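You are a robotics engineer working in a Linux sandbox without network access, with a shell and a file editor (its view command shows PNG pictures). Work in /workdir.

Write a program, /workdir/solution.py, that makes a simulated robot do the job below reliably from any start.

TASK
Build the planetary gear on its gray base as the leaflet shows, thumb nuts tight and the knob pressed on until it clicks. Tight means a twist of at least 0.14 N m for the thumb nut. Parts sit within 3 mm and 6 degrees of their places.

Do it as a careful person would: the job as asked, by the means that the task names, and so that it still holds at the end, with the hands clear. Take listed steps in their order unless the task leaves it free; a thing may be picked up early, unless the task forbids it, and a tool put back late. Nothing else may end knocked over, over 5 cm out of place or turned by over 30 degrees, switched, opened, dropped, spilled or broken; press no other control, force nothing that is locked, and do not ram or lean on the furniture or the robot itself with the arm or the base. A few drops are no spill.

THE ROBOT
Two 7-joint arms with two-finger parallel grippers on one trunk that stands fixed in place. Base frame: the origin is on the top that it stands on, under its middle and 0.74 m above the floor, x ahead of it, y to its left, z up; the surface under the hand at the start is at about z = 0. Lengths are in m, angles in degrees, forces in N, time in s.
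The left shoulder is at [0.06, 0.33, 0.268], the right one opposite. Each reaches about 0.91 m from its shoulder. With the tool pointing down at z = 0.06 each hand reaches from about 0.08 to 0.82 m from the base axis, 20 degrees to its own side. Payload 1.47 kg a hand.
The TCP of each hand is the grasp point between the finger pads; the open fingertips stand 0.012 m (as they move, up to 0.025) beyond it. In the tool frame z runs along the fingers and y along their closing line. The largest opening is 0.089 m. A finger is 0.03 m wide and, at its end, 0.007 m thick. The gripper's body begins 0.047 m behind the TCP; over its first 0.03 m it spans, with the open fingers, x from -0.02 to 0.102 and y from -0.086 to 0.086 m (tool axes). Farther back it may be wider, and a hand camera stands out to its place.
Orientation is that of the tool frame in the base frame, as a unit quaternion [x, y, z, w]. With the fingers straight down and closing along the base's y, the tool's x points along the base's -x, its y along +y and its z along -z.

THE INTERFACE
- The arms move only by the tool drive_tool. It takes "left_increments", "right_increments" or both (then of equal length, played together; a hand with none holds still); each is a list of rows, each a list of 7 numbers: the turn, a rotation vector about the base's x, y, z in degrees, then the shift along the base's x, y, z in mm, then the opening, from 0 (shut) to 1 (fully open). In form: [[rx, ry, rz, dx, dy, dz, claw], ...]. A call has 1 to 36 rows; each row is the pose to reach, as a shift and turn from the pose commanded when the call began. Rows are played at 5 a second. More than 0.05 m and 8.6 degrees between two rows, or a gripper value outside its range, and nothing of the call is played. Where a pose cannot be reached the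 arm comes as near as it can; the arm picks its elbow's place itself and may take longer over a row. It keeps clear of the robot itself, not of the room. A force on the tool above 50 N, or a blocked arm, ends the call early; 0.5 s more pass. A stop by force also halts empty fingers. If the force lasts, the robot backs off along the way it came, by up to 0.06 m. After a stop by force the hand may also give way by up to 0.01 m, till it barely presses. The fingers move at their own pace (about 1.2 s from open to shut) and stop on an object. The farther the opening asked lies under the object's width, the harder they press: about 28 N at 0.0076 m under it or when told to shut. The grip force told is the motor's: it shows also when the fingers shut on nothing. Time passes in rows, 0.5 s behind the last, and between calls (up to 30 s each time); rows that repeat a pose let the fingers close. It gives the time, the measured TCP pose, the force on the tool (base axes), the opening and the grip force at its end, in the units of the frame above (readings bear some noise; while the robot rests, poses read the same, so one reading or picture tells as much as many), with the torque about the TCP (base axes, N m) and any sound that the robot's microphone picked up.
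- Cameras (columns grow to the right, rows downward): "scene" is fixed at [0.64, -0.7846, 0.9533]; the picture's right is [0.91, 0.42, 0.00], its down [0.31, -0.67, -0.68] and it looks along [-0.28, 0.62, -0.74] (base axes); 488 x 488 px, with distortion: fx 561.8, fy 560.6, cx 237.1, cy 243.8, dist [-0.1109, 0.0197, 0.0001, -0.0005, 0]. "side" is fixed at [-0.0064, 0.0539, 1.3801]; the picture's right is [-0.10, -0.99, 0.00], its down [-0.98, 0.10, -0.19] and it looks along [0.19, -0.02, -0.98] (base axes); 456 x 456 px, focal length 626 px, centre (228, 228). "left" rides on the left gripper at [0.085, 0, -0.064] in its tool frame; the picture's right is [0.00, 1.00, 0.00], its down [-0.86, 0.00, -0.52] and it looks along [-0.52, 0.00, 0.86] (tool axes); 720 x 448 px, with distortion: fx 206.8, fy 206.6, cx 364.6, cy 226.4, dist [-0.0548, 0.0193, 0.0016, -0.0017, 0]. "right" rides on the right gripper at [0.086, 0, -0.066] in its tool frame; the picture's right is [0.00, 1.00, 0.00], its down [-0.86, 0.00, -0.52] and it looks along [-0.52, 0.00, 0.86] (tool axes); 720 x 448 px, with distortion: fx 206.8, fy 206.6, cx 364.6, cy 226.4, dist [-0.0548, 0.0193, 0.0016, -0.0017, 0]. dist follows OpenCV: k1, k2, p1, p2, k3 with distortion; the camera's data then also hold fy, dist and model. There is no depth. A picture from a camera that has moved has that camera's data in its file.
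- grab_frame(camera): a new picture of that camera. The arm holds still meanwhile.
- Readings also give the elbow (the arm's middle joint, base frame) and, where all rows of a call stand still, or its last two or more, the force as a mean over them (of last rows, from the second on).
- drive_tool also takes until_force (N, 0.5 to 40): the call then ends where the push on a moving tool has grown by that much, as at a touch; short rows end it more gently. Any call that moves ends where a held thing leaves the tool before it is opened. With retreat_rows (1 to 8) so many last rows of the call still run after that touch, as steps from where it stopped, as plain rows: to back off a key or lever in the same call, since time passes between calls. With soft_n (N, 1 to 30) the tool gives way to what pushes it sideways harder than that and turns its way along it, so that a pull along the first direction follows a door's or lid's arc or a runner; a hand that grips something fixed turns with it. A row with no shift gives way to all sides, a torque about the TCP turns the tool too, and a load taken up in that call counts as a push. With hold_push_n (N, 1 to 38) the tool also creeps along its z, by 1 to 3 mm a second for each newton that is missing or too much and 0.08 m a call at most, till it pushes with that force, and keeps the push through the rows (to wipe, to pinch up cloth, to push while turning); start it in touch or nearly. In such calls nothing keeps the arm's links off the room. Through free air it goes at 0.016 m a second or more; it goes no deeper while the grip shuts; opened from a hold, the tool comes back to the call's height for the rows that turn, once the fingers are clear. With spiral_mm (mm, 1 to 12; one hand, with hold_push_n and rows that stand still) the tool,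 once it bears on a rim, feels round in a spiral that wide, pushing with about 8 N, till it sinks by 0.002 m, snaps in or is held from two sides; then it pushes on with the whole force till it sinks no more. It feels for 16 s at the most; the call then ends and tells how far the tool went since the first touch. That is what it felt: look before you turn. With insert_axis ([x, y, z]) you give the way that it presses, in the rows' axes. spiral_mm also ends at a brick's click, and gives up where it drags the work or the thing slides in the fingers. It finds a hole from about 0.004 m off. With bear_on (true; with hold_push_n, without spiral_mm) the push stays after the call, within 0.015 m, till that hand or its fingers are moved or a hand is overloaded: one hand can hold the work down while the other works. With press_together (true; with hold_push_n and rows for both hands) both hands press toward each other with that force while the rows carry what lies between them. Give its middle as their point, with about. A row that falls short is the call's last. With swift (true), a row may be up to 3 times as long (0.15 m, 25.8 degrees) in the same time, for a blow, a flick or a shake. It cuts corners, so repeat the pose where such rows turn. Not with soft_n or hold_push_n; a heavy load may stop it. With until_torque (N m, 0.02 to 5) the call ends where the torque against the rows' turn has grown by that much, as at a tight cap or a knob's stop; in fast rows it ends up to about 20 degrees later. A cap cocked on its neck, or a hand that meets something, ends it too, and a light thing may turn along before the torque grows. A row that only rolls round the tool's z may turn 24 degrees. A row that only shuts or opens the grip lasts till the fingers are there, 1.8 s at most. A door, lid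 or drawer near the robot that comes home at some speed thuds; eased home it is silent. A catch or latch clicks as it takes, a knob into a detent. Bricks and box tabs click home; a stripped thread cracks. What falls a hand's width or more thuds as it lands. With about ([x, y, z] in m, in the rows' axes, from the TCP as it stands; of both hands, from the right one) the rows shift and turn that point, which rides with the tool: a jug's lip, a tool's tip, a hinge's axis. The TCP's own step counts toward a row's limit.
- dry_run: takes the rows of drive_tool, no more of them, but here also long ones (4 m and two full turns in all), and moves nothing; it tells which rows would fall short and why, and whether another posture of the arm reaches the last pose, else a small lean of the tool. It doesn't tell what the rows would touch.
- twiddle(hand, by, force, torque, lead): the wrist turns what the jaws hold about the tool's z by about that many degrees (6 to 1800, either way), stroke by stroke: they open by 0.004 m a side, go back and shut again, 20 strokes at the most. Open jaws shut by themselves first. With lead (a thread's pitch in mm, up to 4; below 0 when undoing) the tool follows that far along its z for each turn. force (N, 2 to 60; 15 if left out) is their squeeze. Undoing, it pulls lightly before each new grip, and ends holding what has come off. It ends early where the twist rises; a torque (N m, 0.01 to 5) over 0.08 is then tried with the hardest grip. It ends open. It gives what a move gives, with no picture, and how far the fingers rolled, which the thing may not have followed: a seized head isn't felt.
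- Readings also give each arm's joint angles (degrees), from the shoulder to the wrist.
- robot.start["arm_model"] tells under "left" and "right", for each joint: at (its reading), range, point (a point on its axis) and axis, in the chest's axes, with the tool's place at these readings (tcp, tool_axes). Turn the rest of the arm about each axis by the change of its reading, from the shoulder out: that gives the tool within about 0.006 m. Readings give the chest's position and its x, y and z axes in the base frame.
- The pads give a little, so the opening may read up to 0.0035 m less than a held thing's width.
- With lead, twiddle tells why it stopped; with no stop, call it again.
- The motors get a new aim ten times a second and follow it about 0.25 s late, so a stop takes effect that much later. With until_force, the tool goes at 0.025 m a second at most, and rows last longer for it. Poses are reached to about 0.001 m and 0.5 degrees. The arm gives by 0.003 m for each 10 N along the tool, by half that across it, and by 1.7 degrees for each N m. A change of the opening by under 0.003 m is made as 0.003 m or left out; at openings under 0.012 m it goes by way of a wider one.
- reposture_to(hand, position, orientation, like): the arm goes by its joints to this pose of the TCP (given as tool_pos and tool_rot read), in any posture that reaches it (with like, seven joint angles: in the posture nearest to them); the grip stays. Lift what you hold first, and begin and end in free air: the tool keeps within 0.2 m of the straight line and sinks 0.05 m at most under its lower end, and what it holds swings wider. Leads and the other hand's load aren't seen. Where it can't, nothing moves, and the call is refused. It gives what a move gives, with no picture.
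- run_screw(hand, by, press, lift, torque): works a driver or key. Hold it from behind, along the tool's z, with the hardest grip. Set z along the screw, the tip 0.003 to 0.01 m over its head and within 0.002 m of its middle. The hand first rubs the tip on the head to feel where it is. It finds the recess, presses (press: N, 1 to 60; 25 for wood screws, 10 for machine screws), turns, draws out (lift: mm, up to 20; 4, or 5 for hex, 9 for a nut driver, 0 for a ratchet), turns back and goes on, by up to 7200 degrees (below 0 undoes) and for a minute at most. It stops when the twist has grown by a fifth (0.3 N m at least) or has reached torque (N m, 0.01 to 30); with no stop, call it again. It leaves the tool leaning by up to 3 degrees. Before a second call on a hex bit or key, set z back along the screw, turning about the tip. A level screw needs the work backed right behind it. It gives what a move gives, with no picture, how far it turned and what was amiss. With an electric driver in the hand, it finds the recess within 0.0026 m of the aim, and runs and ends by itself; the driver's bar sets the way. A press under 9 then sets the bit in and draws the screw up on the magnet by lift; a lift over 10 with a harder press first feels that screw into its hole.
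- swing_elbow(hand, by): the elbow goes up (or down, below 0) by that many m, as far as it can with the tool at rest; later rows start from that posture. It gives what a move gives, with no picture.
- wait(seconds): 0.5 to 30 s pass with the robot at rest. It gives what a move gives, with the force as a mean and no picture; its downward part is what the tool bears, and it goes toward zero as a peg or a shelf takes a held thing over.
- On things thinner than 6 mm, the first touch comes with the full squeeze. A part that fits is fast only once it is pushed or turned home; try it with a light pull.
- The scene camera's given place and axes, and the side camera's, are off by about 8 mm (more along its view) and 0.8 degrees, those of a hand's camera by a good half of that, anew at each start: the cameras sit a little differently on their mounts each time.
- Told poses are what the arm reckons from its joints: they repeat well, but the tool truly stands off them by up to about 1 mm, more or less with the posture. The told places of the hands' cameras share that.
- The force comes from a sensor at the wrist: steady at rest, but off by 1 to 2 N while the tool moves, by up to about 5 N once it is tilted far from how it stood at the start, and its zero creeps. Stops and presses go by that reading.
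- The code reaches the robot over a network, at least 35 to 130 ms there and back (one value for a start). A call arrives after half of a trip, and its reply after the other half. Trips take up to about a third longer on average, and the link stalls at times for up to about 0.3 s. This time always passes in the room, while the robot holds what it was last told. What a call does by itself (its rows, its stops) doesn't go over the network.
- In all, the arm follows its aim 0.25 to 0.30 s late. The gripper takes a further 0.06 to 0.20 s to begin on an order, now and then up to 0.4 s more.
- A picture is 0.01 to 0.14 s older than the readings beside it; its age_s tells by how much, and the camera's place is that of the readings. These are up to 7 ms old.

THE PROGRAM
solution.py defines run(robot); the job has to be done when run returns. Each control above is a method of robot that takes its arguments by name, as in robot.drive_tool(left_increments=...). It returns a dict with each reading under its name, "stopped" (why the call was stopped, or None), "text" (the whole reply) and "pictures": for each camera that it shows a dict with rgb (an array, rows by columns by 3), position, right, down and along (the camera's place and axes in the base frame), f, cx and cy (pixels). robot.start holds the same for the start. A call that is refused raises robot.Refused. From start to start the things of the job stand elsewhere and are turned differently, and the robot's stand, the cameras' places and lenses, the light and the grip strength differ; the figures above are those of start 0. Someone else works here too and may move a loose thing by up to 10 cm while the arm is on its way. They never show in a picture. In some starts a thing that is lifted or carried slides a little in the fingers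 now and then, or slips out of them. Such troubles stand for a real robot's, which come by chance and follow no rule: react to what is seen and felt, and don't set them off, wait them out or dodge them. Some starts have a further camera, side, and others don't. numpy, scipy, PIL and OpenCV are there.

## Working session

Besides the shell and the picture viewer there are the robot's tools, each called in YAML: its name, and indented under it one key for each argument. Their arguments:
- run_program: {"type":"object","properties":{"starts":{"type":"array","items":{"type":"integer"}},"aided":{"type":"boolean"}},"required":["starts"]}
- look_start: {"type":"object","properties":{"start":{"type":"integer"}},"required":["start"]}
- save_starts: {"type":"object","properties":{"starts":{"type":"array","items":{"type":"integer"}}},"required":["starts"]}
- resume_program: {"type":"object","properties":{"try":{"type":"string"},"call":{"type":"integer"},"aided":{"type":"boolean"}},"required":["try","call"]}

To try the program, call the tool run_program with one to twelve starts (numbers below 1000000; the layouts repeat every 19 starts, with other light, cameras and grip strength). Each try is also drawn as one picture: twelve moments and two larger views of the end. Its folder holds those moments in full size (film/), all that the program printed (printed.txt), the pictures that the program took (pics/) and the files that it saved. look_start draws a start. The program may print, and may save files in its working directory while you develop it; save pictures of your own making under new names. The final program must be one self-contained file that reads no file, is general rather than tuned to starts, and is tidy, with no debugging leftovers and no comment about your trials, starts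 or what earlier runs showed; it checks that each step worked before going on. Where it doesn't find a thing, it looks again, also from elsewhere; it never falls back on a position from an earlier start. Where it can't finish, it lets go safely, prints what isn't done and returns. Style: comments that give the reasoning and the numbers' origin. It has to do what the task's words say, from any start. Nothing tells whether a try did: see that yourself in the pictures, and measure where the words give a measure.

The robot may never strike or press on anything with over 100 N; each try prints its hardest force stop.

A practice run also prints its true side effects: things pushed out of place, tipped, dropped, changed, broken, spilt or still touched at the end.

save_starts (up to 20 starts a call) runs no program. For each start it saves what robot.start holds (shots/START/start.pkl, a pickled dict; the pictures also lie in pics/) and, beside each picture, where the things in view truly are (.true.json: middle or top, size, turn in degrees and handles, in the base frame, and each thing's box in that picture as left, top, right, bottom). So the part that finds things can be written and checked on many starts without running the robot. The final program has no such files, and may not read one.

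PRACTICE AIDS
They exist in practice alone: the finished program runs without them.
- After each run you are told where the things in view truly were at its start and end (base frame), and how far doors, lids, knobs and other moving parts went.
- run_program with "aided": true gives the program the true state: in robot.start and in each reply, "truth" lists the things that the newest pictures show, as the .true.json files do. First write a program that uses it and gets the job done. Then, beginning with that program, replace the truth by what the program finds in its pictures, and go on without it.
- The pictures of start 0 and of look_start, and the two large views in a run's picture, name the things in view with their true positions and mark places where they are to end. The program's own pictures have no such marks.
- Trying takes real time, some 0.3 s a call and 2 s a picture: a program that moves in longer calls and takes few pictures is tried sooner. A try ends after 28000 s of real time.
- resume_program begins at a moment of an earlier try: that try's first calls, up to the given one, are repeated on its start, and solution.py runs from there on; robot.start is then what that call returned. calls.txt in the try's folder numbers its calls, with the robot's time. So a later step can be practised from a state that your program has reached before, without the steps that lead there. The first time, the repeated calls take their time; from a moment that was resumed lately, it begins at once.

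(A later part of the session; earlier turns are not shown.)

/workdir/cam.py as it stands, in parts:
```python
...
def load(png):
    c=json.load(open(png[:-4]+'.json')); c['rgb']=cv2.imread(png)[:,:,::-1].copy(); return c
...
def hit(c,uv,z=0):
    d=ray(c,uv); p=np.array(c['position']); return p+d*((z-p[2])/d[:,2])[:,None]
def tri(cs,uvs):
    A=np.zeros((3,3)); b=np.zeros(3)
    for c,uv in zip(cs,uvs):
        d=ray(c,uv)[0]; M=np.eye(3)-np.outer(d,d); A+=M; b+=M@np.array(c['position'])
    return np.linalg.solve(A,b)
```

run_program:
  starts: [0]
  aided: true

```text
start 0: the program ran to its end; ended at 13 s after 14 calls; force stops 0; side effects: none; picture: runs/002_start0/film.png
truly, at the start (base frame, m): ball bearing middle [0.327, -0.037, 0.006], turned -159.0 degrees; planet pin middle [0.391, -0.07, 0.029], turned -95.0 degrees; flanged bushing middle [0.247, -0.046, 0.01], turned -73.0 degrees; planet gear middle [0.144, -0.233, 0.01], turned -151.0 degrees; tall spacer middle [0.325, -0.09, 0.013], turned -128.0 degrees; planet pin middle [0.387, -0.11, 0.029], turned -95.0 degrees; flanged bushing middle [0.241, -0.26, 0.01], turned -6.0 degrees; planet gear middle [0.46, 0.027, 0.01], turned -9.0 degrees; tall spacer middle [0.524, -0.059, 0.013], turned 57.0 degrees; planet pin middle [0.384, -0.15, 0.029], turned -95.0 degrees; flanged bushing middle [0.477, -0.206, 0.01], turned 61.0 degrees; planet gear middle [0.232, -0.109, 0.01], turned -101.0 degrees; tall spacer middle [0.138, -0.043, 0.013], turned 138.0 degrees; sun gear middle [0.169, 0.007, 0.032], turned 80.0 degrees; ring gear middle [0.247, 0.267, 0.009], turned -85.0 degrees; carrier plate middle [0.434, 0.373, 0.009], turned -30.0 degrees
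truly, at the end (base frame, m): ball bearing middle [0.327, -0.037, 0.006], turned -159.0 degrees; planet pin middle [0.391, -0.07, 0.029], turned -95.0 degrees; flanged bushing middle [0.247, -0.046, 0.01], turned -73.0 degrees; planet gear middle [0.144, -0.233, 0.01], turned -151.0 degrees; tall spacer middle [0.325, -0.09, 0.013], turned -128.0 degrees; planet pin middle [0.387, -0.11, 0.029], turned -95.0 degrees; flanged bushing middle [0.241, -0.26, 0.01], turned -6.0 degrees; planet gear middle [0.46, 0.027, 0.01], turned -9.0 degrees; tall spacer middle [0.524, -0.059, 0.013], turned 57.0 degrees; planet pin middle [0.384, -0.15, 0.029], turned -95.0 degrees; flanged bushing middle [0.477, -0.206, 0.01], turned 61.0 degrees; planet gear middle [0.232, -0.109, 0.01], turned -101.0 degrees; tall spacer middle [0.138, -0.043, 0.013], turned 138.0 degrees; sun gear middle [0.169, 0.007, 0.032], turned 80.0 degrees; ring gear middle [0.247, 0.267, 0.009], turned -85.0 degrees; carrier plate middle [0.434, 0.373, 0.009], turned -30.0 degrees
0.2497] None
[0.5395, 0.219, 0.1707] None
[0.5799, 0.1105, 0.2497] None
[0.5402, 0.1099, 0.1709] None
[0.5797, -0.0002, 0.2484] None
[0.5403, 0.0002, 0.1705] None
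dict_keys(['stopped', 'text', 'taken', 'truth', 'pictures']) taken
[{'name': 'ball bearing', 'centre': [0.327, -0.037, 0.006], 'size': [0.022, 0.022, 0.011], 'yaw': -159.0, 'tilt': 0, 'foot_top_z': [0.0, 0.011]}, {'name': 'planet pin', 'centre': [0.391, -0.07, 0.029], 'size': [0.008, 0.008, 0.046], 'yaw': -95.0, 'tilt': 0, 'foot_top_z': [0.006, 0.052]}, {'name': 'flanged bushing', 'centre': [0.247, -0.046, 0.01], 'size': [0.02, 0.019, 0.02], 'yaw': -73.0, 'tilt': 0, 'foot_top_z': [0.0, 0.02]}, {'name': 'planet gear', 'centre': [0.144, -0.233, 0.01], 'size': [0.041, 0.042, 0.02], 'yaw': -151.0, 'tilt': 0, 'foot_top_z': [0.0, 0.02]}, {'name': 'tall spacer', 'centre': [0.325, -0.09, 0.013], 'size': [0.014, 0.014, 0.026], 'yaw': -128.0, 'tilt': 0, 'foot_top_z': [0.0, 0.026]}, {'name': 'planet pin', 'centre': [0.387, -0.11, 0.029], 'size': [0.008, 0.008, 0.046], 'yaw': -95.0, 'tilt': 0, 'foot_top_z': [0.006, 0.052]}, {'name': 'flanged bushing', 'centre': [0.241, -0.26, 0.01], 'size': [0.02, 0.019, 0.02], 'yaw': -6.0, 'tilt': 0, 'foot_top_z': [0.0, 0.02]}, {'name': 'planet gear', 'centre': [0.46, 0.027, 0.01], 'size': [0.041, 0.042, 0.02], 'yaw': -9.0, 'tilt': 0, 'foot_top_z': [0.0, 0.02]}, {'name': 'tall spacer', 'centre': [0.524, -0.059, 0.013], 'size': [0.014, 0.014, 0.026], 'yaw': 57.0, 'tilt': 0, 'foot_top_z': [0.0, 0.026]}, {'name': 'planet pin', 'centre': [0.384, -0.15, 0.029], 'size': [0.008, 0.008, 0.046], 'yaw': -95.0, 'tilt': 0, 'foot_top_z': [0.006, 0.052]}, {'name': 'flanged bushing', 'centre': [0.477, -0.206, 0.01], 'size': [0.02, 0.019, 0.02], 'yaw': 61.0, 'tilt': 0, 'foot_top_z': [0.0, 0.02]}, {'name': 'planet gear', 'centre': [0.232, -0.109, 0.01], 'size': [0.041, 0.042, 0.02], 'yaw': -101.0, 'tilt': 0, 'foot_top_z': [0.0, 0.02]}, {'name': 'tall spacer', 'centre':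 [0.138, -0.043, 0.013], 'size': [0.014, 0.014, 0.026], 'yaw': 138.0, 'tilt': 0, 'foot_top_z': [0.0, 0.026]}, {'name': 'sun gear', 'centre': [0.169, 0.007, 0.032], 'size': [0.034, 0.034, 0.064], 'yaw': 80.0, 'tilt': 0, 'foot_top_z': [0.0, 0.064]}, {'name': 'ring gear', 'centre': [0.247, 0.267, 0.009], 'size': [0.131, 0.132, 0.018], 'yaw': -85.0, 'tilt': 0, 'foot_top_z': [0.0, 0.018]}, {'name': 'carrier plate', 'centre': [0.434, 0.373, 0.009], 'size': [0.089, 0.092, 0.017], 'yaw': -30.0, 'tilt': 0, 'foot_top_z': [0.0, 0.017]}]
```

```bash
cd /workdir; ls -R runs/002_start0; cat runs/002_start0/printed.txt | cut -c1-400| head -40; cat runs/002_start0/calls.txt
```

```text
runs/002_start0:
calls.txt
film
film.png
pics
printed.txt
solution.py

runs/002_start0/film:
00_0s.png
01_0s.png
02_6s.png
03_6s.png
04_6s.png
05_6s.png
06_12s.png
07_12s.png
08_12s.png
09_12s.png
10_13s.png
11_13s.png

runs/002_start0/pics:
000_left.json
000_left.png
000_right.json
000_right.png
000_scene.json
000_scene.png
000_side.json
000_side.png
005_left.json
005_left.png
007_left.json
007_left.png
009_left.json
009_left.png
011_left.json
011_left.png
014_left.json
014_left.png
016_left.json
016_left.png
t: 2.0
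left_tool_pos: [0.4336, 0.1624, 0.2677]
left_tool_rot: [0.001, 1.0, 0.001, 0.001]
left_ft_force: [0.0, 0.0, 0.0]
left_ft_torque: [-0.01, 0.0, 0.01]
left_finger_gap: 0.0889
left_finger_force: 0.0
left_joint angles: [39.4, -13.3, -13.8, 123.9, -3.5, 69.0, -152.9]
left_elbow: [0.0541, 0.351, 0.5649]
right_tool_pos: [0.3495, -0.3506, 0.3002]
right_tool_rot: [0.002, 1.0, 0.0, -0.001]
right_ft_force: [0.1, 0.6, 0.2]
right_ft_torque: [-0.09, 0.01, 0.01]
right_finger_gap: 0.0889
right_finger_force: 0.1
right_joint angles: [42.0, -46.4, -31.8, 136.6, -22.5, 85.6, -159.2]
right_elbow: [-0.056, -0.472, 0.502]
right joints allow a turn about the tool's z of: [360.0, -80.0]
chest position: [0.0002, 0.0001, 0.2681]
chest axes: [[1.0, -0.0001, 0.0], [0.0001, 1.0, 0.0], [0.0, 0.0, 1.0]]
dict_keys(['stopped', 'text', 't', 'left_tool_pos', 'left_tool_rot', 'left_ft_force', 'left_ft_torque', 'left_finger_gap', 'left_finger_force', 'left_joint angles', 'left_elbow', 'right_tool_pos', 'right_tool_rot', 'right_ft_force', 'right_ft_torque', 'right_finger_gap', 'right_finger_force', 'right_joint angles', 'right_elbow', "right joints allow a turn about the tool's z of", 'chest position', 
dict_keys([])
[0.5806, 0.22, 0.2497] None
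[0.5395, 0.219, 0.1707] None
[0.5799, 0.1105, 0.2497] None
[0.5402, 0.1099, 0.1709] None
[0.5797, -0.0002, 0.2484] None
[0.5403, 0.0002, 0.1705] None
dict_keys(['stopped', 'text', 'taken', 'truth', 'pictures']) taken
[{'name': 'ball bearing', 'centre': [0.327, -0.037, 0.006], 'size': [0.022, 0.022, 0.011], 'yaw': -159.0, 'tilt': 0, 'foot_top_z': [0.0, 0.011]}, {'name': 'planet pin', 'centre': [0.391, -0.07, 0.029], 'size': [0.008, 0.008, 0.046], 'yaw': -95.0, 'tilt': 0, 'foot_top_z': [0.006, 0.052]}, {'name': 'flanged bushing', 'centre': [0.247, -0.046, 0.01], 'size': [0.02, 0.019, 0.02], 'yaw': -73.0, 'tilt':
1 2.0 s drive_tool
2 4.2 s drive_tool
3 5.5 s drive_tool
4 5.7 s grab_frame
5 7.1 s drive_tool
6 7.3 s grab_frame
7 8.7 s drive_tool
8 8.8 s grab_frame
9 10.1 s drive_tool
10 10.2 s grab_frame
11 11.7 s drive_tool
12 11.8 s grab_frame
13 13.1 s drive_tool
14 13.2 s grab_frame
```

View /workdir/runs/002_start0/film.png

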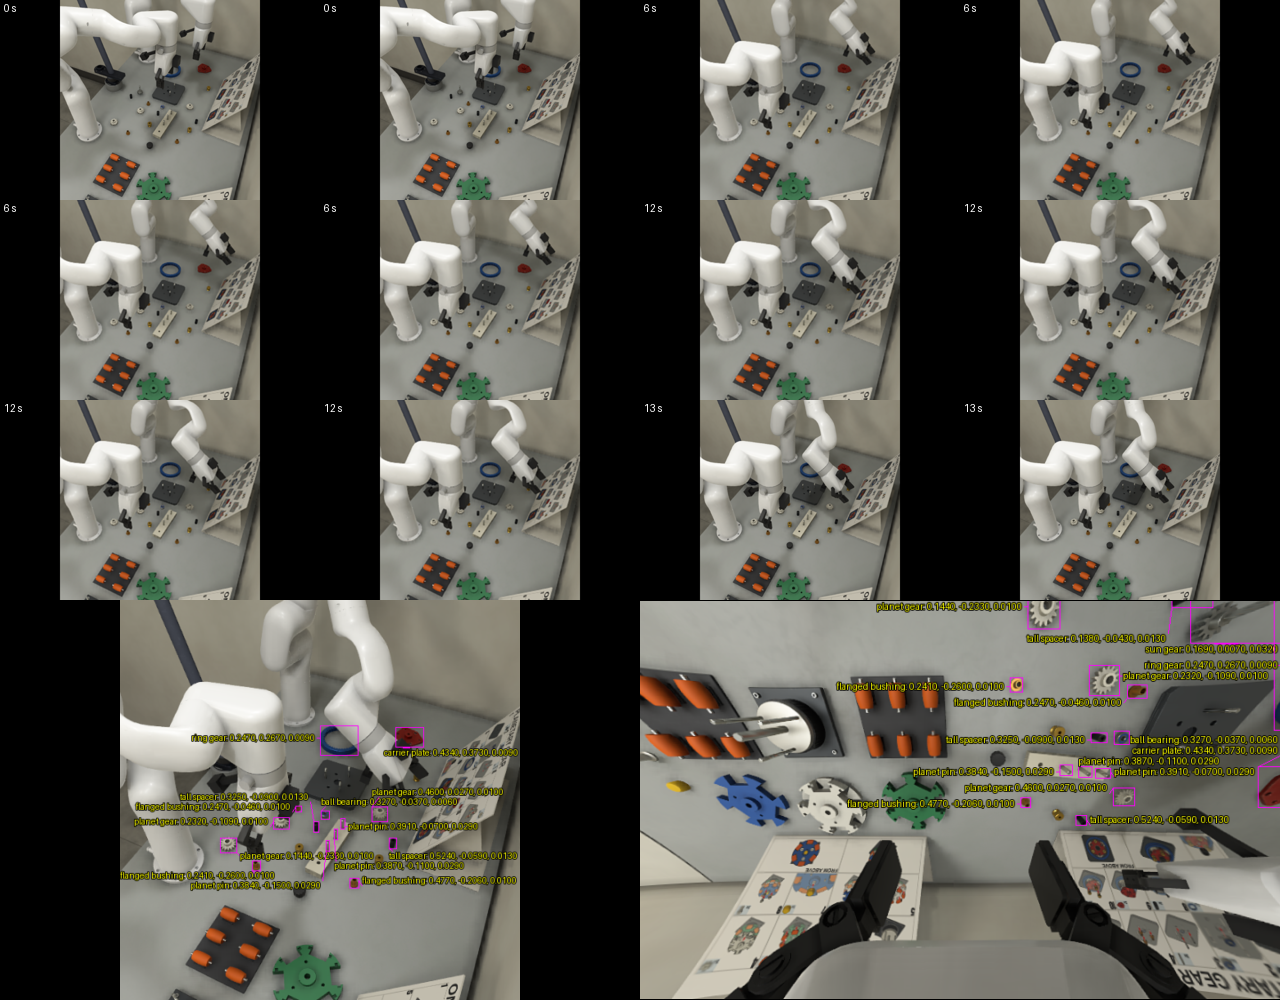

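```bash
cd /workdir; python3 -c "
import cv2, numpy as np
ims=[cv2.rotate(cv2.imread(f'runs/002_start0/pics/{i:03d}_left.png'),cv2.ROTATE_180) for i in (5,9,14,7,11,16)]
cv2.imwrite('tmp/a.png',np.vstack([np.hstack([ims[0],ims[3]]),np.hstack([ims[1],ims[4]]),np.hstack([ims[2],ims[5]])]))
"
```

```text
(no output)
```

View /workdir/tmp/a.png

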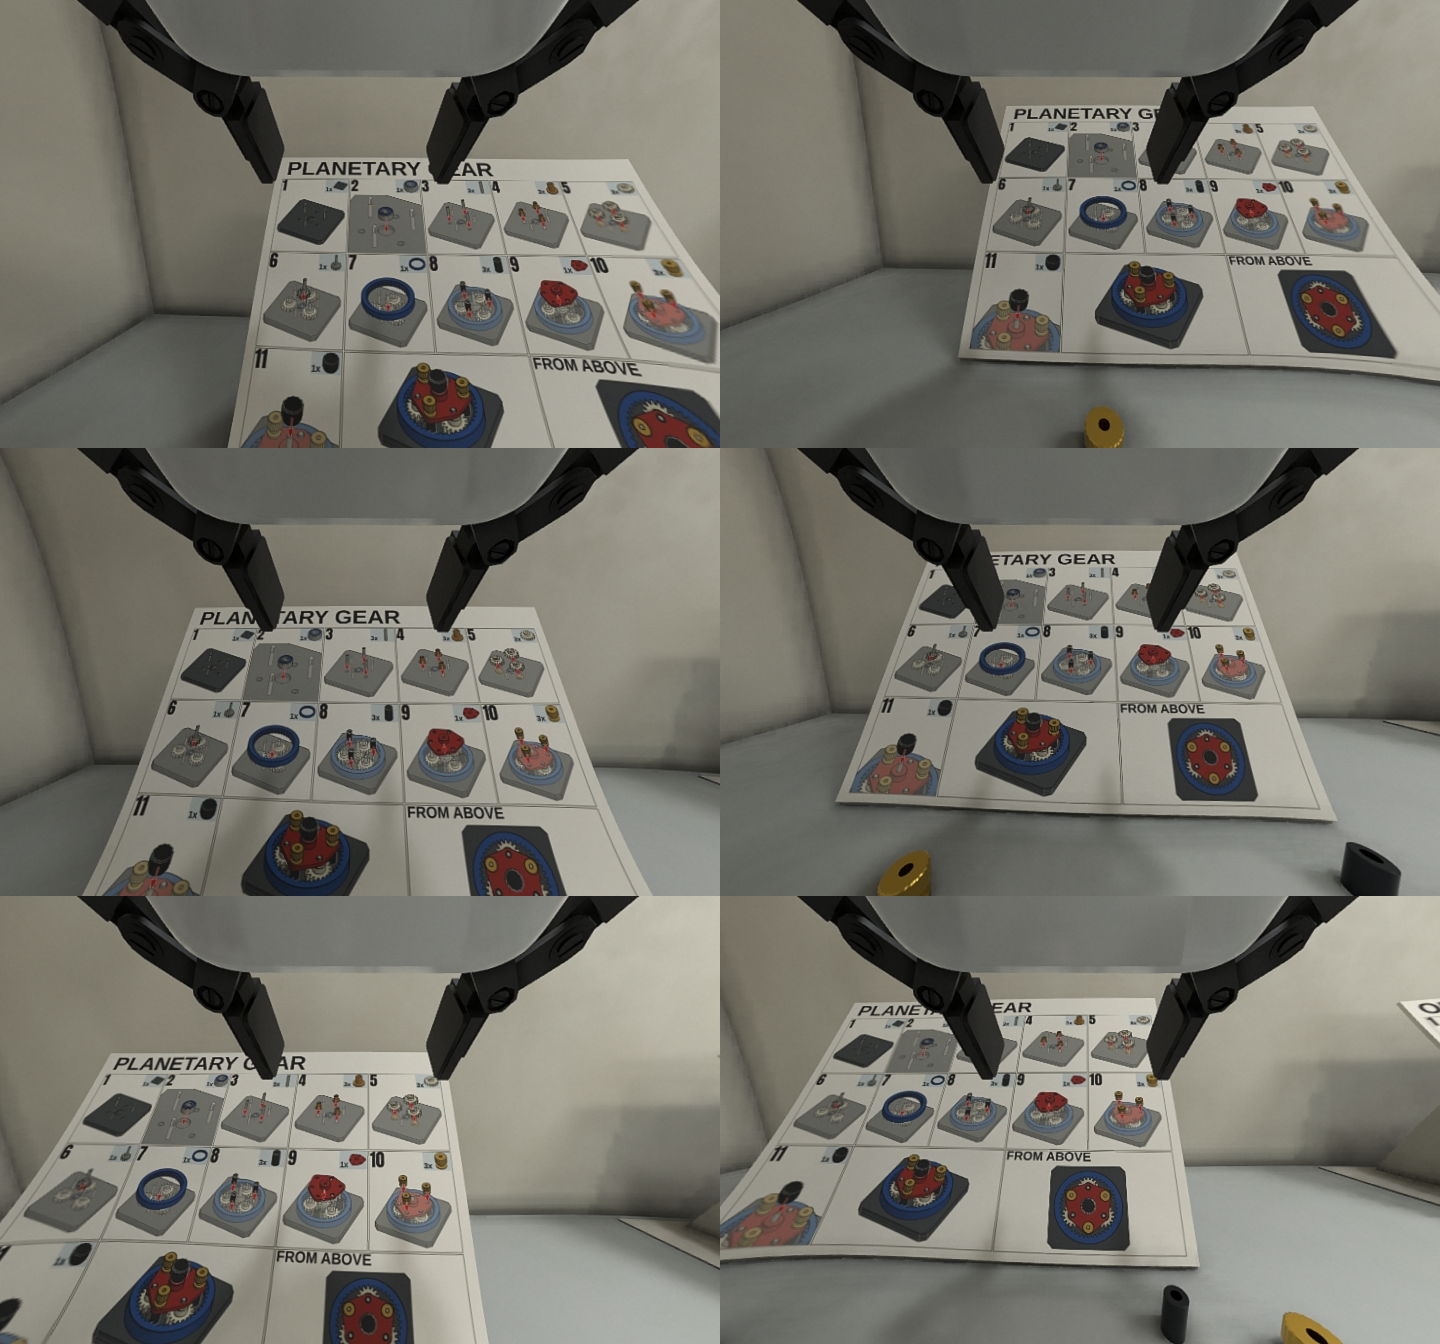

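```bash
cd /workdir; python3 -c "
from cam import *
P='runs/002_start0/pics/'
c={i:load(P+f'{i:03d}_left.png') for i in (5,7,9,11,14,16)}
def u(x,y): return [719-(x%720),447-(y%448)]
print(tri([c[5],c[9],c[14]],[u(283,158),u(195,608),u(111,1053)]))
print(tri([c[5],c[9]],[u(627,159),u(534,607)]))
print(tri([c[7],c[11]],[u(959,357),u(836,801)]))
print(tri([c[11],c[16]],[u(1336,820),u(1198,1266)]))
sd=load('shots/0/pics/000_side.png')
print(hit(sd,[[359,168],[314,196]],0.01))
r=load('shots/0/pics/000_right.png')
print(hit(r,[[275,163],[335,131],[366,230]],0.01))
print(hit(c[7],[u(1103,428)],0.015))
"
```

```text
[0.73692883 0.3091798  0.26262556]
[ 0.73332881 -0.10919505  0.2611169 ]
[0.59076662 0.31867203 0.00349927]
[ 0.57931893 -0.09916363  0.00116122]
[[ 0.36209132 -0.2819164   0.01      ]
 [ 0.30753813 -0.172128    0.01      ]]
[[ 0.37431865 -0.28149964  0.01      ]
 [ 0.32365268 -0.17262606  0.01      ]
 [ 0.51302257 -0.12237018  0.01      ]]
[[0.52975075 0.20347967 0.015     ]]
```

```bash
cd /workdir; cat > lib0.py <<'EOF'
import numpy as np, math
from scipy.spatial.transform import Rotation as Rot
DOWN=Rot.from_quat([0,1,0,0])
def Rz(a): return Rot.from_euler('z',a,degrees=True)
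def Ry(a): return Rot.from_euler('y',a,degrees=True)
class Arm:
    def __init__(s,robot,side):
        s.r=robot; s.side=side; s.last=robot.start; s.claw=1.0
    def pose(s):
        return np.array(s.last[s.side+'_tool_pos']),Rot.from_quat(s.last[s.side+'_tool_rot'])
    def move(s,p,R=None,claw=None,hold=1,step=0.04,**kw):
        p0,R0=s.pose()
        if R is None: R=R0
        if claw is not None: s.claw=claw
        d=np.array(p)-p0; rv=(R*R0.inv()).as_rotvec(degrees=True)
        n=max(1,math.ceil(np.linalg.norm(d)/step),math.ceil(np.linalg.norm(rv)/8))
        rows=[[*(rv*k/n),*(d*1000*k/n),s.claw] for k in list(range(1,n+1))+[n]*hold]
        s.last=s.r.drive_tool(**{s.side+'_increments':[[float(x) for x in r] for r in rows]},**kw)
        return s.last
    def snap(s):
        return s.r.grab_frame(camera=s.side)['pictures'][s.side]
    def rep(s,tag=''):
        r=s.last; d=s.side
        print(tag,'t',r['t'],r[d+'_tool_pos'],r[d+'_tool_rot'],'F',r[d+'_ft_force'],'T',r[d+'_ft_torque'],'gap',r[d+'_finger_gap'],r[d+'_finger_force'],r['stopped'],[ (k,v) for k,v in r.items() if not (k.startswith(('left_','right_','chest')) or k in('t','text','pictures','truth','stopped'))])
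EOF
cp lib0.py solution.py; cat >> solution.py <<'EOF'
def run(robot):
    L=Arm(robot,'left'); R=Arm(robot,'right')
    r=R.move([0.35,-0.35,0.3])
    tilt=Ry(-60)*DOWN
    L.move([0.55,0.2,0.28],tilt)
    for z in (0.28,0.2,0.14):
        for y in (0.25,0.11,-0.02):
            x=0.585+z*0.573-0.045
            L.move([x,y,z],tilt); L.rep(); L.snap()
    L.move([0.45,0.1,0.2],DOWN)
    # base
    for p in ([0.40,0.084,0.10],[0.37,0.05,0.085],[0.37,0.12,0.085],[0.33,0.084,0.10]):
        L.move(p,DOWN); L.rep(); L.snap()
    L.move([0.33,0.267,0.1]); L.move([0.32,0.267,0.06]); L.snap()
    L.move([0.50,0.373,0.06]); L.move([0.50,0.373,0.04]); L.snap()
    L.move([0.45,0.373,0.04]); L.snap()
    L.move([0.45,0.373,0.15]); L.move([0.4,0.45,0.25])
    for p in ([0.169,0.007,0.08],[0.232,-0.109,0.05],[0.247,-0.046,0.05],[0.327,-0.037,0.07],[0.315,-0.172,0.07],[0.37,-0.28,0.05]):
        for dx in (0.075,0.03):
            q=np.array(p)+[dx,0,0]
            R.move([q[0],q[1],0.12],DOWN); R.move(q); R.rep(); R.snap(); R.move([q[0],q[1],0.12])
EOF
```

```text
(no output)
```

run_program:
  starts: [0]
  aided: true

```text
start 0: the program ran to its end; ended at 93 s after 87 calls; force stops 0; side effects: none; picture: runs/003_start0/film.png
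truly, at the start (base frame, m): ball bearing middle [0.327, -0.037, 0.006], turned -159.0 degrees; planet pin middle [0.391, -0.07, 0.029], turned -95.0 degrees; flanged bushing middle [0.247, -0.046, 0.01], turned -73.0 degrees; planet gear middle [0.144, -0.233, 0.01], turned -151.0 degrees; tall spacer middle [0.325, -0.09, 0.013], turned -128.0 degrees; planet pin middle [0.387, -0.11, 0.029], turned -95.0 degrees; flanged bushing middle [0.241, -0.26, 0.01], turned -6.0 degrees; planet gear middle [0.46, 0.027, 0.01], turned -9.0 degrees; tall spacer middle [0.524, -0.059, 0.013], turned 57.0 degrees; planet pin middle [0.384, -0.15, 0.029], turned -95.0 degrees; flanged bushing middle [0.477, -0.206, 0.01], turned 61.0 degrees; planet gear middle [0.232, -0.109, 0.01], turned -101.0 degrees; tall spacer middle [0.138, -0.043, 0.013], turned 138.0 degrees; sun gear middle [0.169, 0.007, 0.032], turned 80.0 degrees; ring gear middle [0.247, 0.267, 0.009], turned -85.0 degrees; carrier plate middle [0.434, 0.373, 0.009], turned -30.0 degrees
truly, at the end (base frame, m): ball bearing middle [0.327, -0.037, 0.006], turned -159.0 degrees; planet pin middle [0.391, -0.07, 0.029], turned -95.0 degrees; flanged bushing middle [0.247, -0.046, 0.01], turned -73.0 degrees; planet gear middle [0.144, -0.233, 0.01], turned -151.0 degrees; tall spacer middle [0.325, -0.09, 0.013], turned -128.0 degrees; planet pin middle [0.387, -0.11, 0.029], turned -95.0 degrees; flanged bushing middle [0.241, -0.26, 0.01], turned -6.0 degrees; planet gear middle [0.46, 0.027, 0.01], turned -9.0 degrees; tall spacer middle [0.524, -0.059, 0.013], turned 57.0 degrees; planet pin middle [0.384, -0.15, 0.029], turned -95.0 degrees; flanged bushing middle [0.477, -0.206, 0.01], turned 61.0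 degrees; planet gear middle [0.232, -0.109, 0.01], turned -101.0 degrees; tall spacer middle [0.138, -0.043, 0.013], turned 138.0 degrees; sun gear middle [0.169, 0.007, 0.032], turned 80.0 degrees; ring gear middle [0.247, 0.267, 0.009], turned -85.0 degrees; carrier plate middle [0.434, 0.373, 0.009], turned -30.0 degrees
, -40.0]), ('hardest press of base, trunk or arm so far', '34 N'), ('stops so far', 1)]
 t 58.3 [0.262, -0.109, 0.0503] [-0.002, 1.0, -0.001, 0.001] F [-0.2, 0.2, 0.0] T [-0.05, -0.03, 0.01] gap 0.0889 0.1 None [("right joints allow a turn about the tool's z of", [350.0, -50.0]), ('hardest press of base, trunk or arm so far', '34 N'), ('stops so far', 1)]
 t 62.4 [0.3213, -0.0472, 0.0504] [-0.002, 1.0, -0.001, 0.001] F [-0.4, 0.2, 0.1] T [-0.03, -0.06, 0.0] gap 0.0889 0.0 None [("right joints allow a turn about the tool's z of", [310.0, -40.0]), ('hardest press of base, trunk or arm so far', '34 N'), ('stops so far', 1)]
 t 66.3 [0.2768, -0.0459, 0.0508] [-0.001, 1.0, 0.0, -0.001] F [-0.2, 0.0, -0.3] T [-0.01, -0.03, 0.0] gap 0.0889 0.0 None [("right joints allow a turn about the tool's z of", [300.0, -40.0]), ('hardest press of base, trunk or arm so far', '34 N'), ('stops so far', 1)]
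 t 70.6 [0.4018, -0.0371, 0.0699] [0.003, 1.0, -0.001, -0.001] F [-0.1, 0.1, 0.1] T [-0.03, -0.02, 0.01] gap 0.0889 0.1 None [("right joints allow a turn about the tool's z of", [350.0, -30.0]), ('hardest press of base, trunk or arm so far', '34 N'), ('stops so far', 1)]
 t 74.5 [0.3577, -0.0371, 0.0703] [-0.002, 1.0, 0.0, -0.001] F [0.1, 0.0, 0.1] T [0.0, 0.01, 0.0] gap 0.0889 0.1 None [("right joints allow a turn about the tool's z of", [350.0, -40.0]), ('hardest press of base, trunk or arm so far', '34 N'), ('stops so far', 1)]
 t 78.9 [0.3902, -0.1719, 0.0702] [0.002, 1.0, 0.0, 0.0] F [-0.1, 0.2, 0.0] T [-0.04, -0.02, 0.01] gap 0.0889 0.0 None [("right joints allow a turn about the tool's z of", [330.0, -20.0]), ('hardest press of base, trunk or arm so far', '34 N'), ('stops so far', 1)]
 t 82.8 [0.3448, -0.1717, 0.0698] [0.002, 1.0, 0.0, 0.0] F [-0.2, 0.3, -0.1] T [-0.05, -0.03, 0.0] gap 0.0889 0.1 None [("right joints allow a turn about the tool's z of", [330.0, -30.0]), ('hardest press of base, trunk or arm so far', '34 N'), ('stops so far', 1)]
 t 87.3 [0.4445, -0.2795, 0.0505] [-0.003, 1.0, -0.002, 0.0] F [0.1, -0.2, 0.2] T [0.02, 0.01, 0.01] gap 0.0889 0.0 None [("right joints allow a turn about the tool's z of", [360.0, 0.0]), ('hardest press of base, trunk or arm so far', '34 N'), ('stops so far', 1)]
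 t 91.2 [0.3998, -0.2802, 0.0504] [0.002, 1.0, -0.002, -0.001] F [0.0, 0.0, 0.2] T [0.0, -0.01, 0.0] gap 0.0889 0.1 None [("right joints allow a turn about the tool's z of", [340.0, 0.0]), ('hardest press of base, trunk or arm so far', '34 N'), ('stops so far', 1)]
```

```bash
cd /workdir; cut -c1-330 runs/003_start0/printed.txt | sed -n 9,17p; ls runs/003_start0/pics/*.png | xargs -n1 basename | tr '\n' ' '; python3 -c "
import cv2, numpy as np,glob
fs=sorted(glob.glob('runs/003_start0/pics/*left.png'))[1:10]
ims=[cv2.rotate(cv2.imread(f),cv2.ROTATE_180)[150:,100:620] for f in fs]
cv2.imwrite('tmp/a.png',np.vstack([np.hstack(ims[i:i+3]) for i in (0,3,6)]))
"
```

```text
 t 22.2 [0.6194, -0.0195, 0.1401] [0.0, 0.866, 0.0, 0.5] F [1.0, -0.2, -0.2] T [0.0, 0.03, 0.04] gap 0.0889 0.0 None [("left joints allow a turn about the tool's z of", [120.0, -230.0])]
 t 26.3 [0.3995, 0.084, 0.1] [0.0, 1.0, 0.0, -0.001] F [0.0, -0.1, 0.0] T [0.01, -0.01, 0.01] gap 0.0889 0.0 None [("left joints allow a turn about the tool's z of", [30.0, -310.0])]
 t 27.6 [0.3697, 0.0501, 0.0847] [-0.001, 1.0, 0.0, -0.001] F [0.1, -0.3, 0.2] T [0.05, 0.01, 0.0] gap 0.0889 0.0 None [("left joints allow a turn about the tool's z of", [40.0, -310.0])]
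 t 29.0 [0.3702, 0.1203, 0.0857] [0.0, 1.0, 0.002, 0.003] F [-0.1, -0.1, 0.0] T [0.03, -0.01, 0.01] gap 0.0889 0.0 None [("left joints allow a turn about the tool's z of", [20.0, -360.0])]
 t 30.4 [0.3302, 0.0837, 0.0993] [0.0, 1.0, 0.0, -0.001] F [0.4, 0.0, -0.1] T [0.0, 0.05, 0.01] gap 0.0889 0.0 None [("left joints allow a turn about the tool's z of", [30.0, -360.0])]
 t 46.5 [0.2448, 0.0076, 0.0801] [0.001, 1.0, -0.001, -0.001] F [-0.1, -0.2, 0.0] T [0.03, -0.03, 0.01] gap 0.0889 0.1 None [("right joints allow a turn about the tool's z of", [290.0, -50.0]), ('hardest press of base, trunk or arm so far', '34 N'), ('stops so far', 1)]
 t 50.2 [0.1991, 0.0076, 0.0801] [-0.003, 1.0, -0.001, -0.001] F [-0.3, -0.1, -0.1] T [0.01, -0.06, 0.0] gap 0.0889 0.1 None [("right joints allow a turn about the tool's z of", [290.0, -60.0]), ('hardest press of base, trunk or arm so far', '34 N'), ('stops so far', 1)]
 t 54.3 [0.3066, -0.1091, 0.0498] [-0.003, 1.0, -0.001, -0.001] F [-0.1, -0.1, 0.1] T [0.0, -0.01, 0.01] gap 0.0889 0.1 None [("right joints allow a turn about the tool's z of", [310.0, -40.0]), ('hardest press of base, trunk or arm so far', '34 N'), ('stops so far', 1)]
 t 58.3 [0.262, -0.109, 0.0503] [-0.002, 1.0, -0.001, 0.001] F [-0.2, 0.2, 0.0] T [-0.05, -0.03, 0.01] gap 0.0889 0.1 None [("right joints allow a turn about the tool's z of", [350.0, -50.0]), ('hardest press of base, trunk or arm so far', '34 N'), ('stops so far', 1)]
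000_left.png 000_right.png 000_scene.png 000_side.png 005_left.png 007_left.png 009_left.png 012_left.png 014_left.png 016_left.png 019_left.png 021_left.png 023_left.png 027_left.png 029_left.png 031_left.png 034_left.png 037_left.png 041_left.png 043_left.png 049_right.png 054_right.png 059_right.png 064_right.png 068_right.png 073_right.png 078_right.png 083_right.png 087_right.png 092_right.png 097_right.png 102_right.png 
```

View /workdir/tmp/a.png

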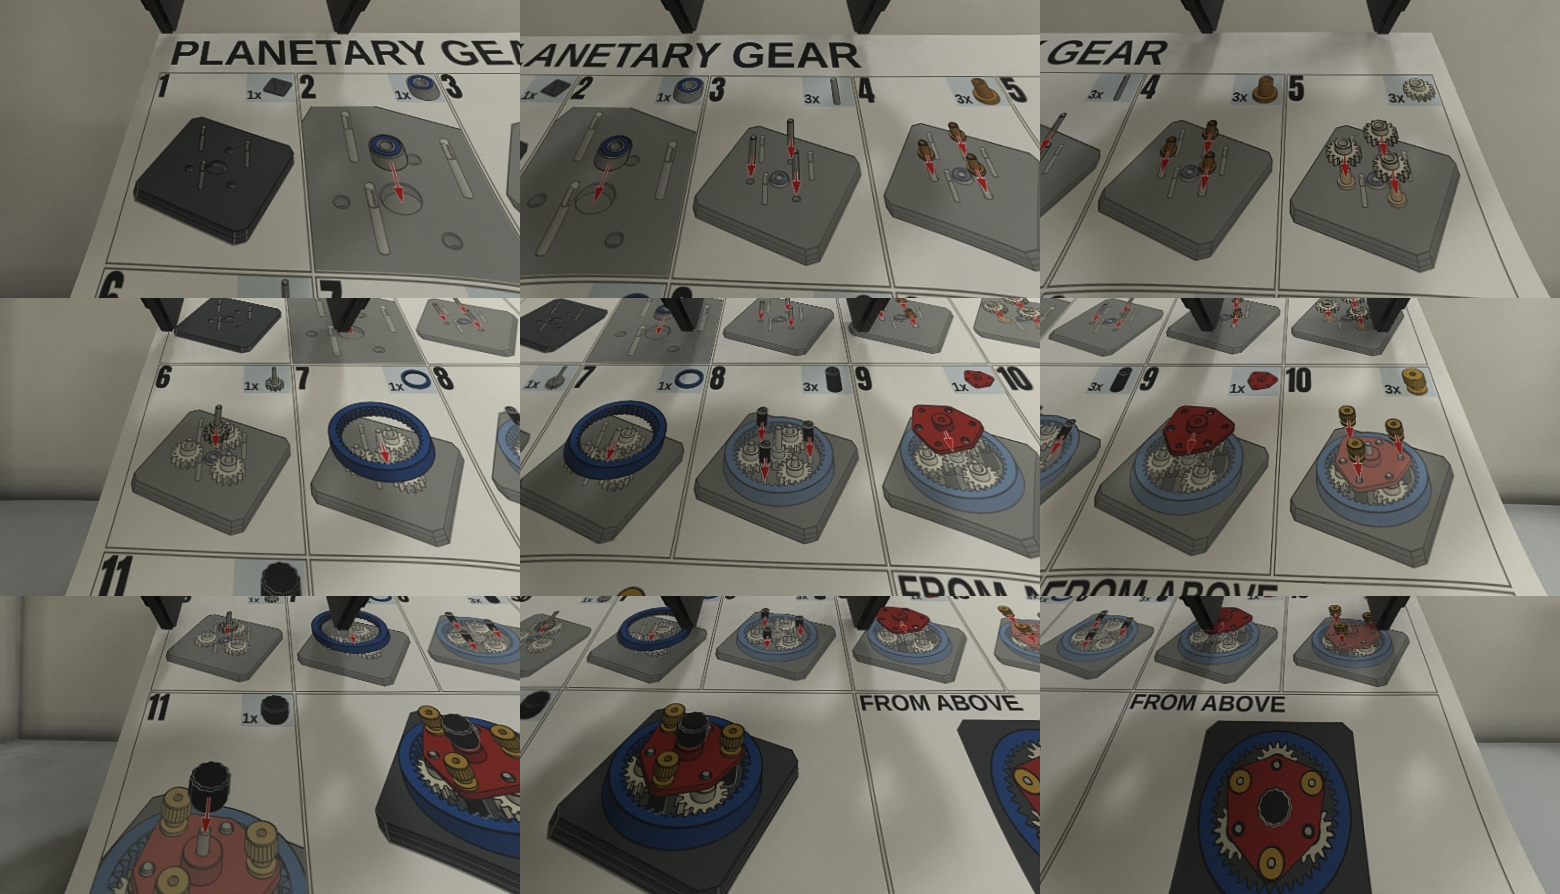

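```bash
cd /workdir; sed -n 28,45p runs/003_start0/calls.txt; cat > mont.py <<'EOF'
import cv2, numpy as np, sys
def mont(ims,cols,out='tmp/a.png'):
    h=max(i.shape[0] for i in ims); w=max(i.shape[1] for i in ims)
    ims=[cv2.copyMakeBorder(i,0,h-i.shape[0],0,w-i.shape[1],0) for i in ims]
    while len(ims)%cols: ims.append(np.zeros_like(ims[0]))
    cv2.imwrite(out,np.vstack([np.hstack(ims[i:i+cols]) for i in range(0,len(ims),cols)]))
def up(im,s): return cv2.resize(im,None,fx=s,fy=s,interpolation=cv2.INTER_CUBIC)
if __name__=='__main__':
    mont([cv2.imread(f) for f in sys.argv[2:]],int(sys.argv[1]))
EOF
cd runs/003_start0/pics; python3 -c "
import sys; sys.path.insert(0,'/workdir')
from mont import *
mont([cv2.imread(f'{i:03d}_left.png')[:330] for i in (27,29,31,34,37,41,43)],2,'/workdir/tmp/a.png')
mont([up(cv2.imread(f'{i:03d}_right.png')[:280,240:490],1.5) for i in (49,54,59,64,68,73,78,83,87,92,97,102)],4,'/workdir/tmp/b.png')
"
```

```text
28 30.4 s drive_tool
29 30.5 s grab_frame
30 32.4 s drive_tool
31 33.7 s drive_tool
32 33.8 s grab_frame
33 36.4 s drive_tool
34 37.5 s drive_tool
35 37.6 s grab_frame
36 38.8 s drive_tool
37 39.0 s grab_frame
38 40.4 s drive_tool
39 42.4 s drive_tool
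40 45.5 s drive_tool
41 46.5 s drive_tool
42 46.6 s grab_frame
43 47.7 s drive_tool
44 49.0 s drive_tool
45 50.2 s drive_tool
```

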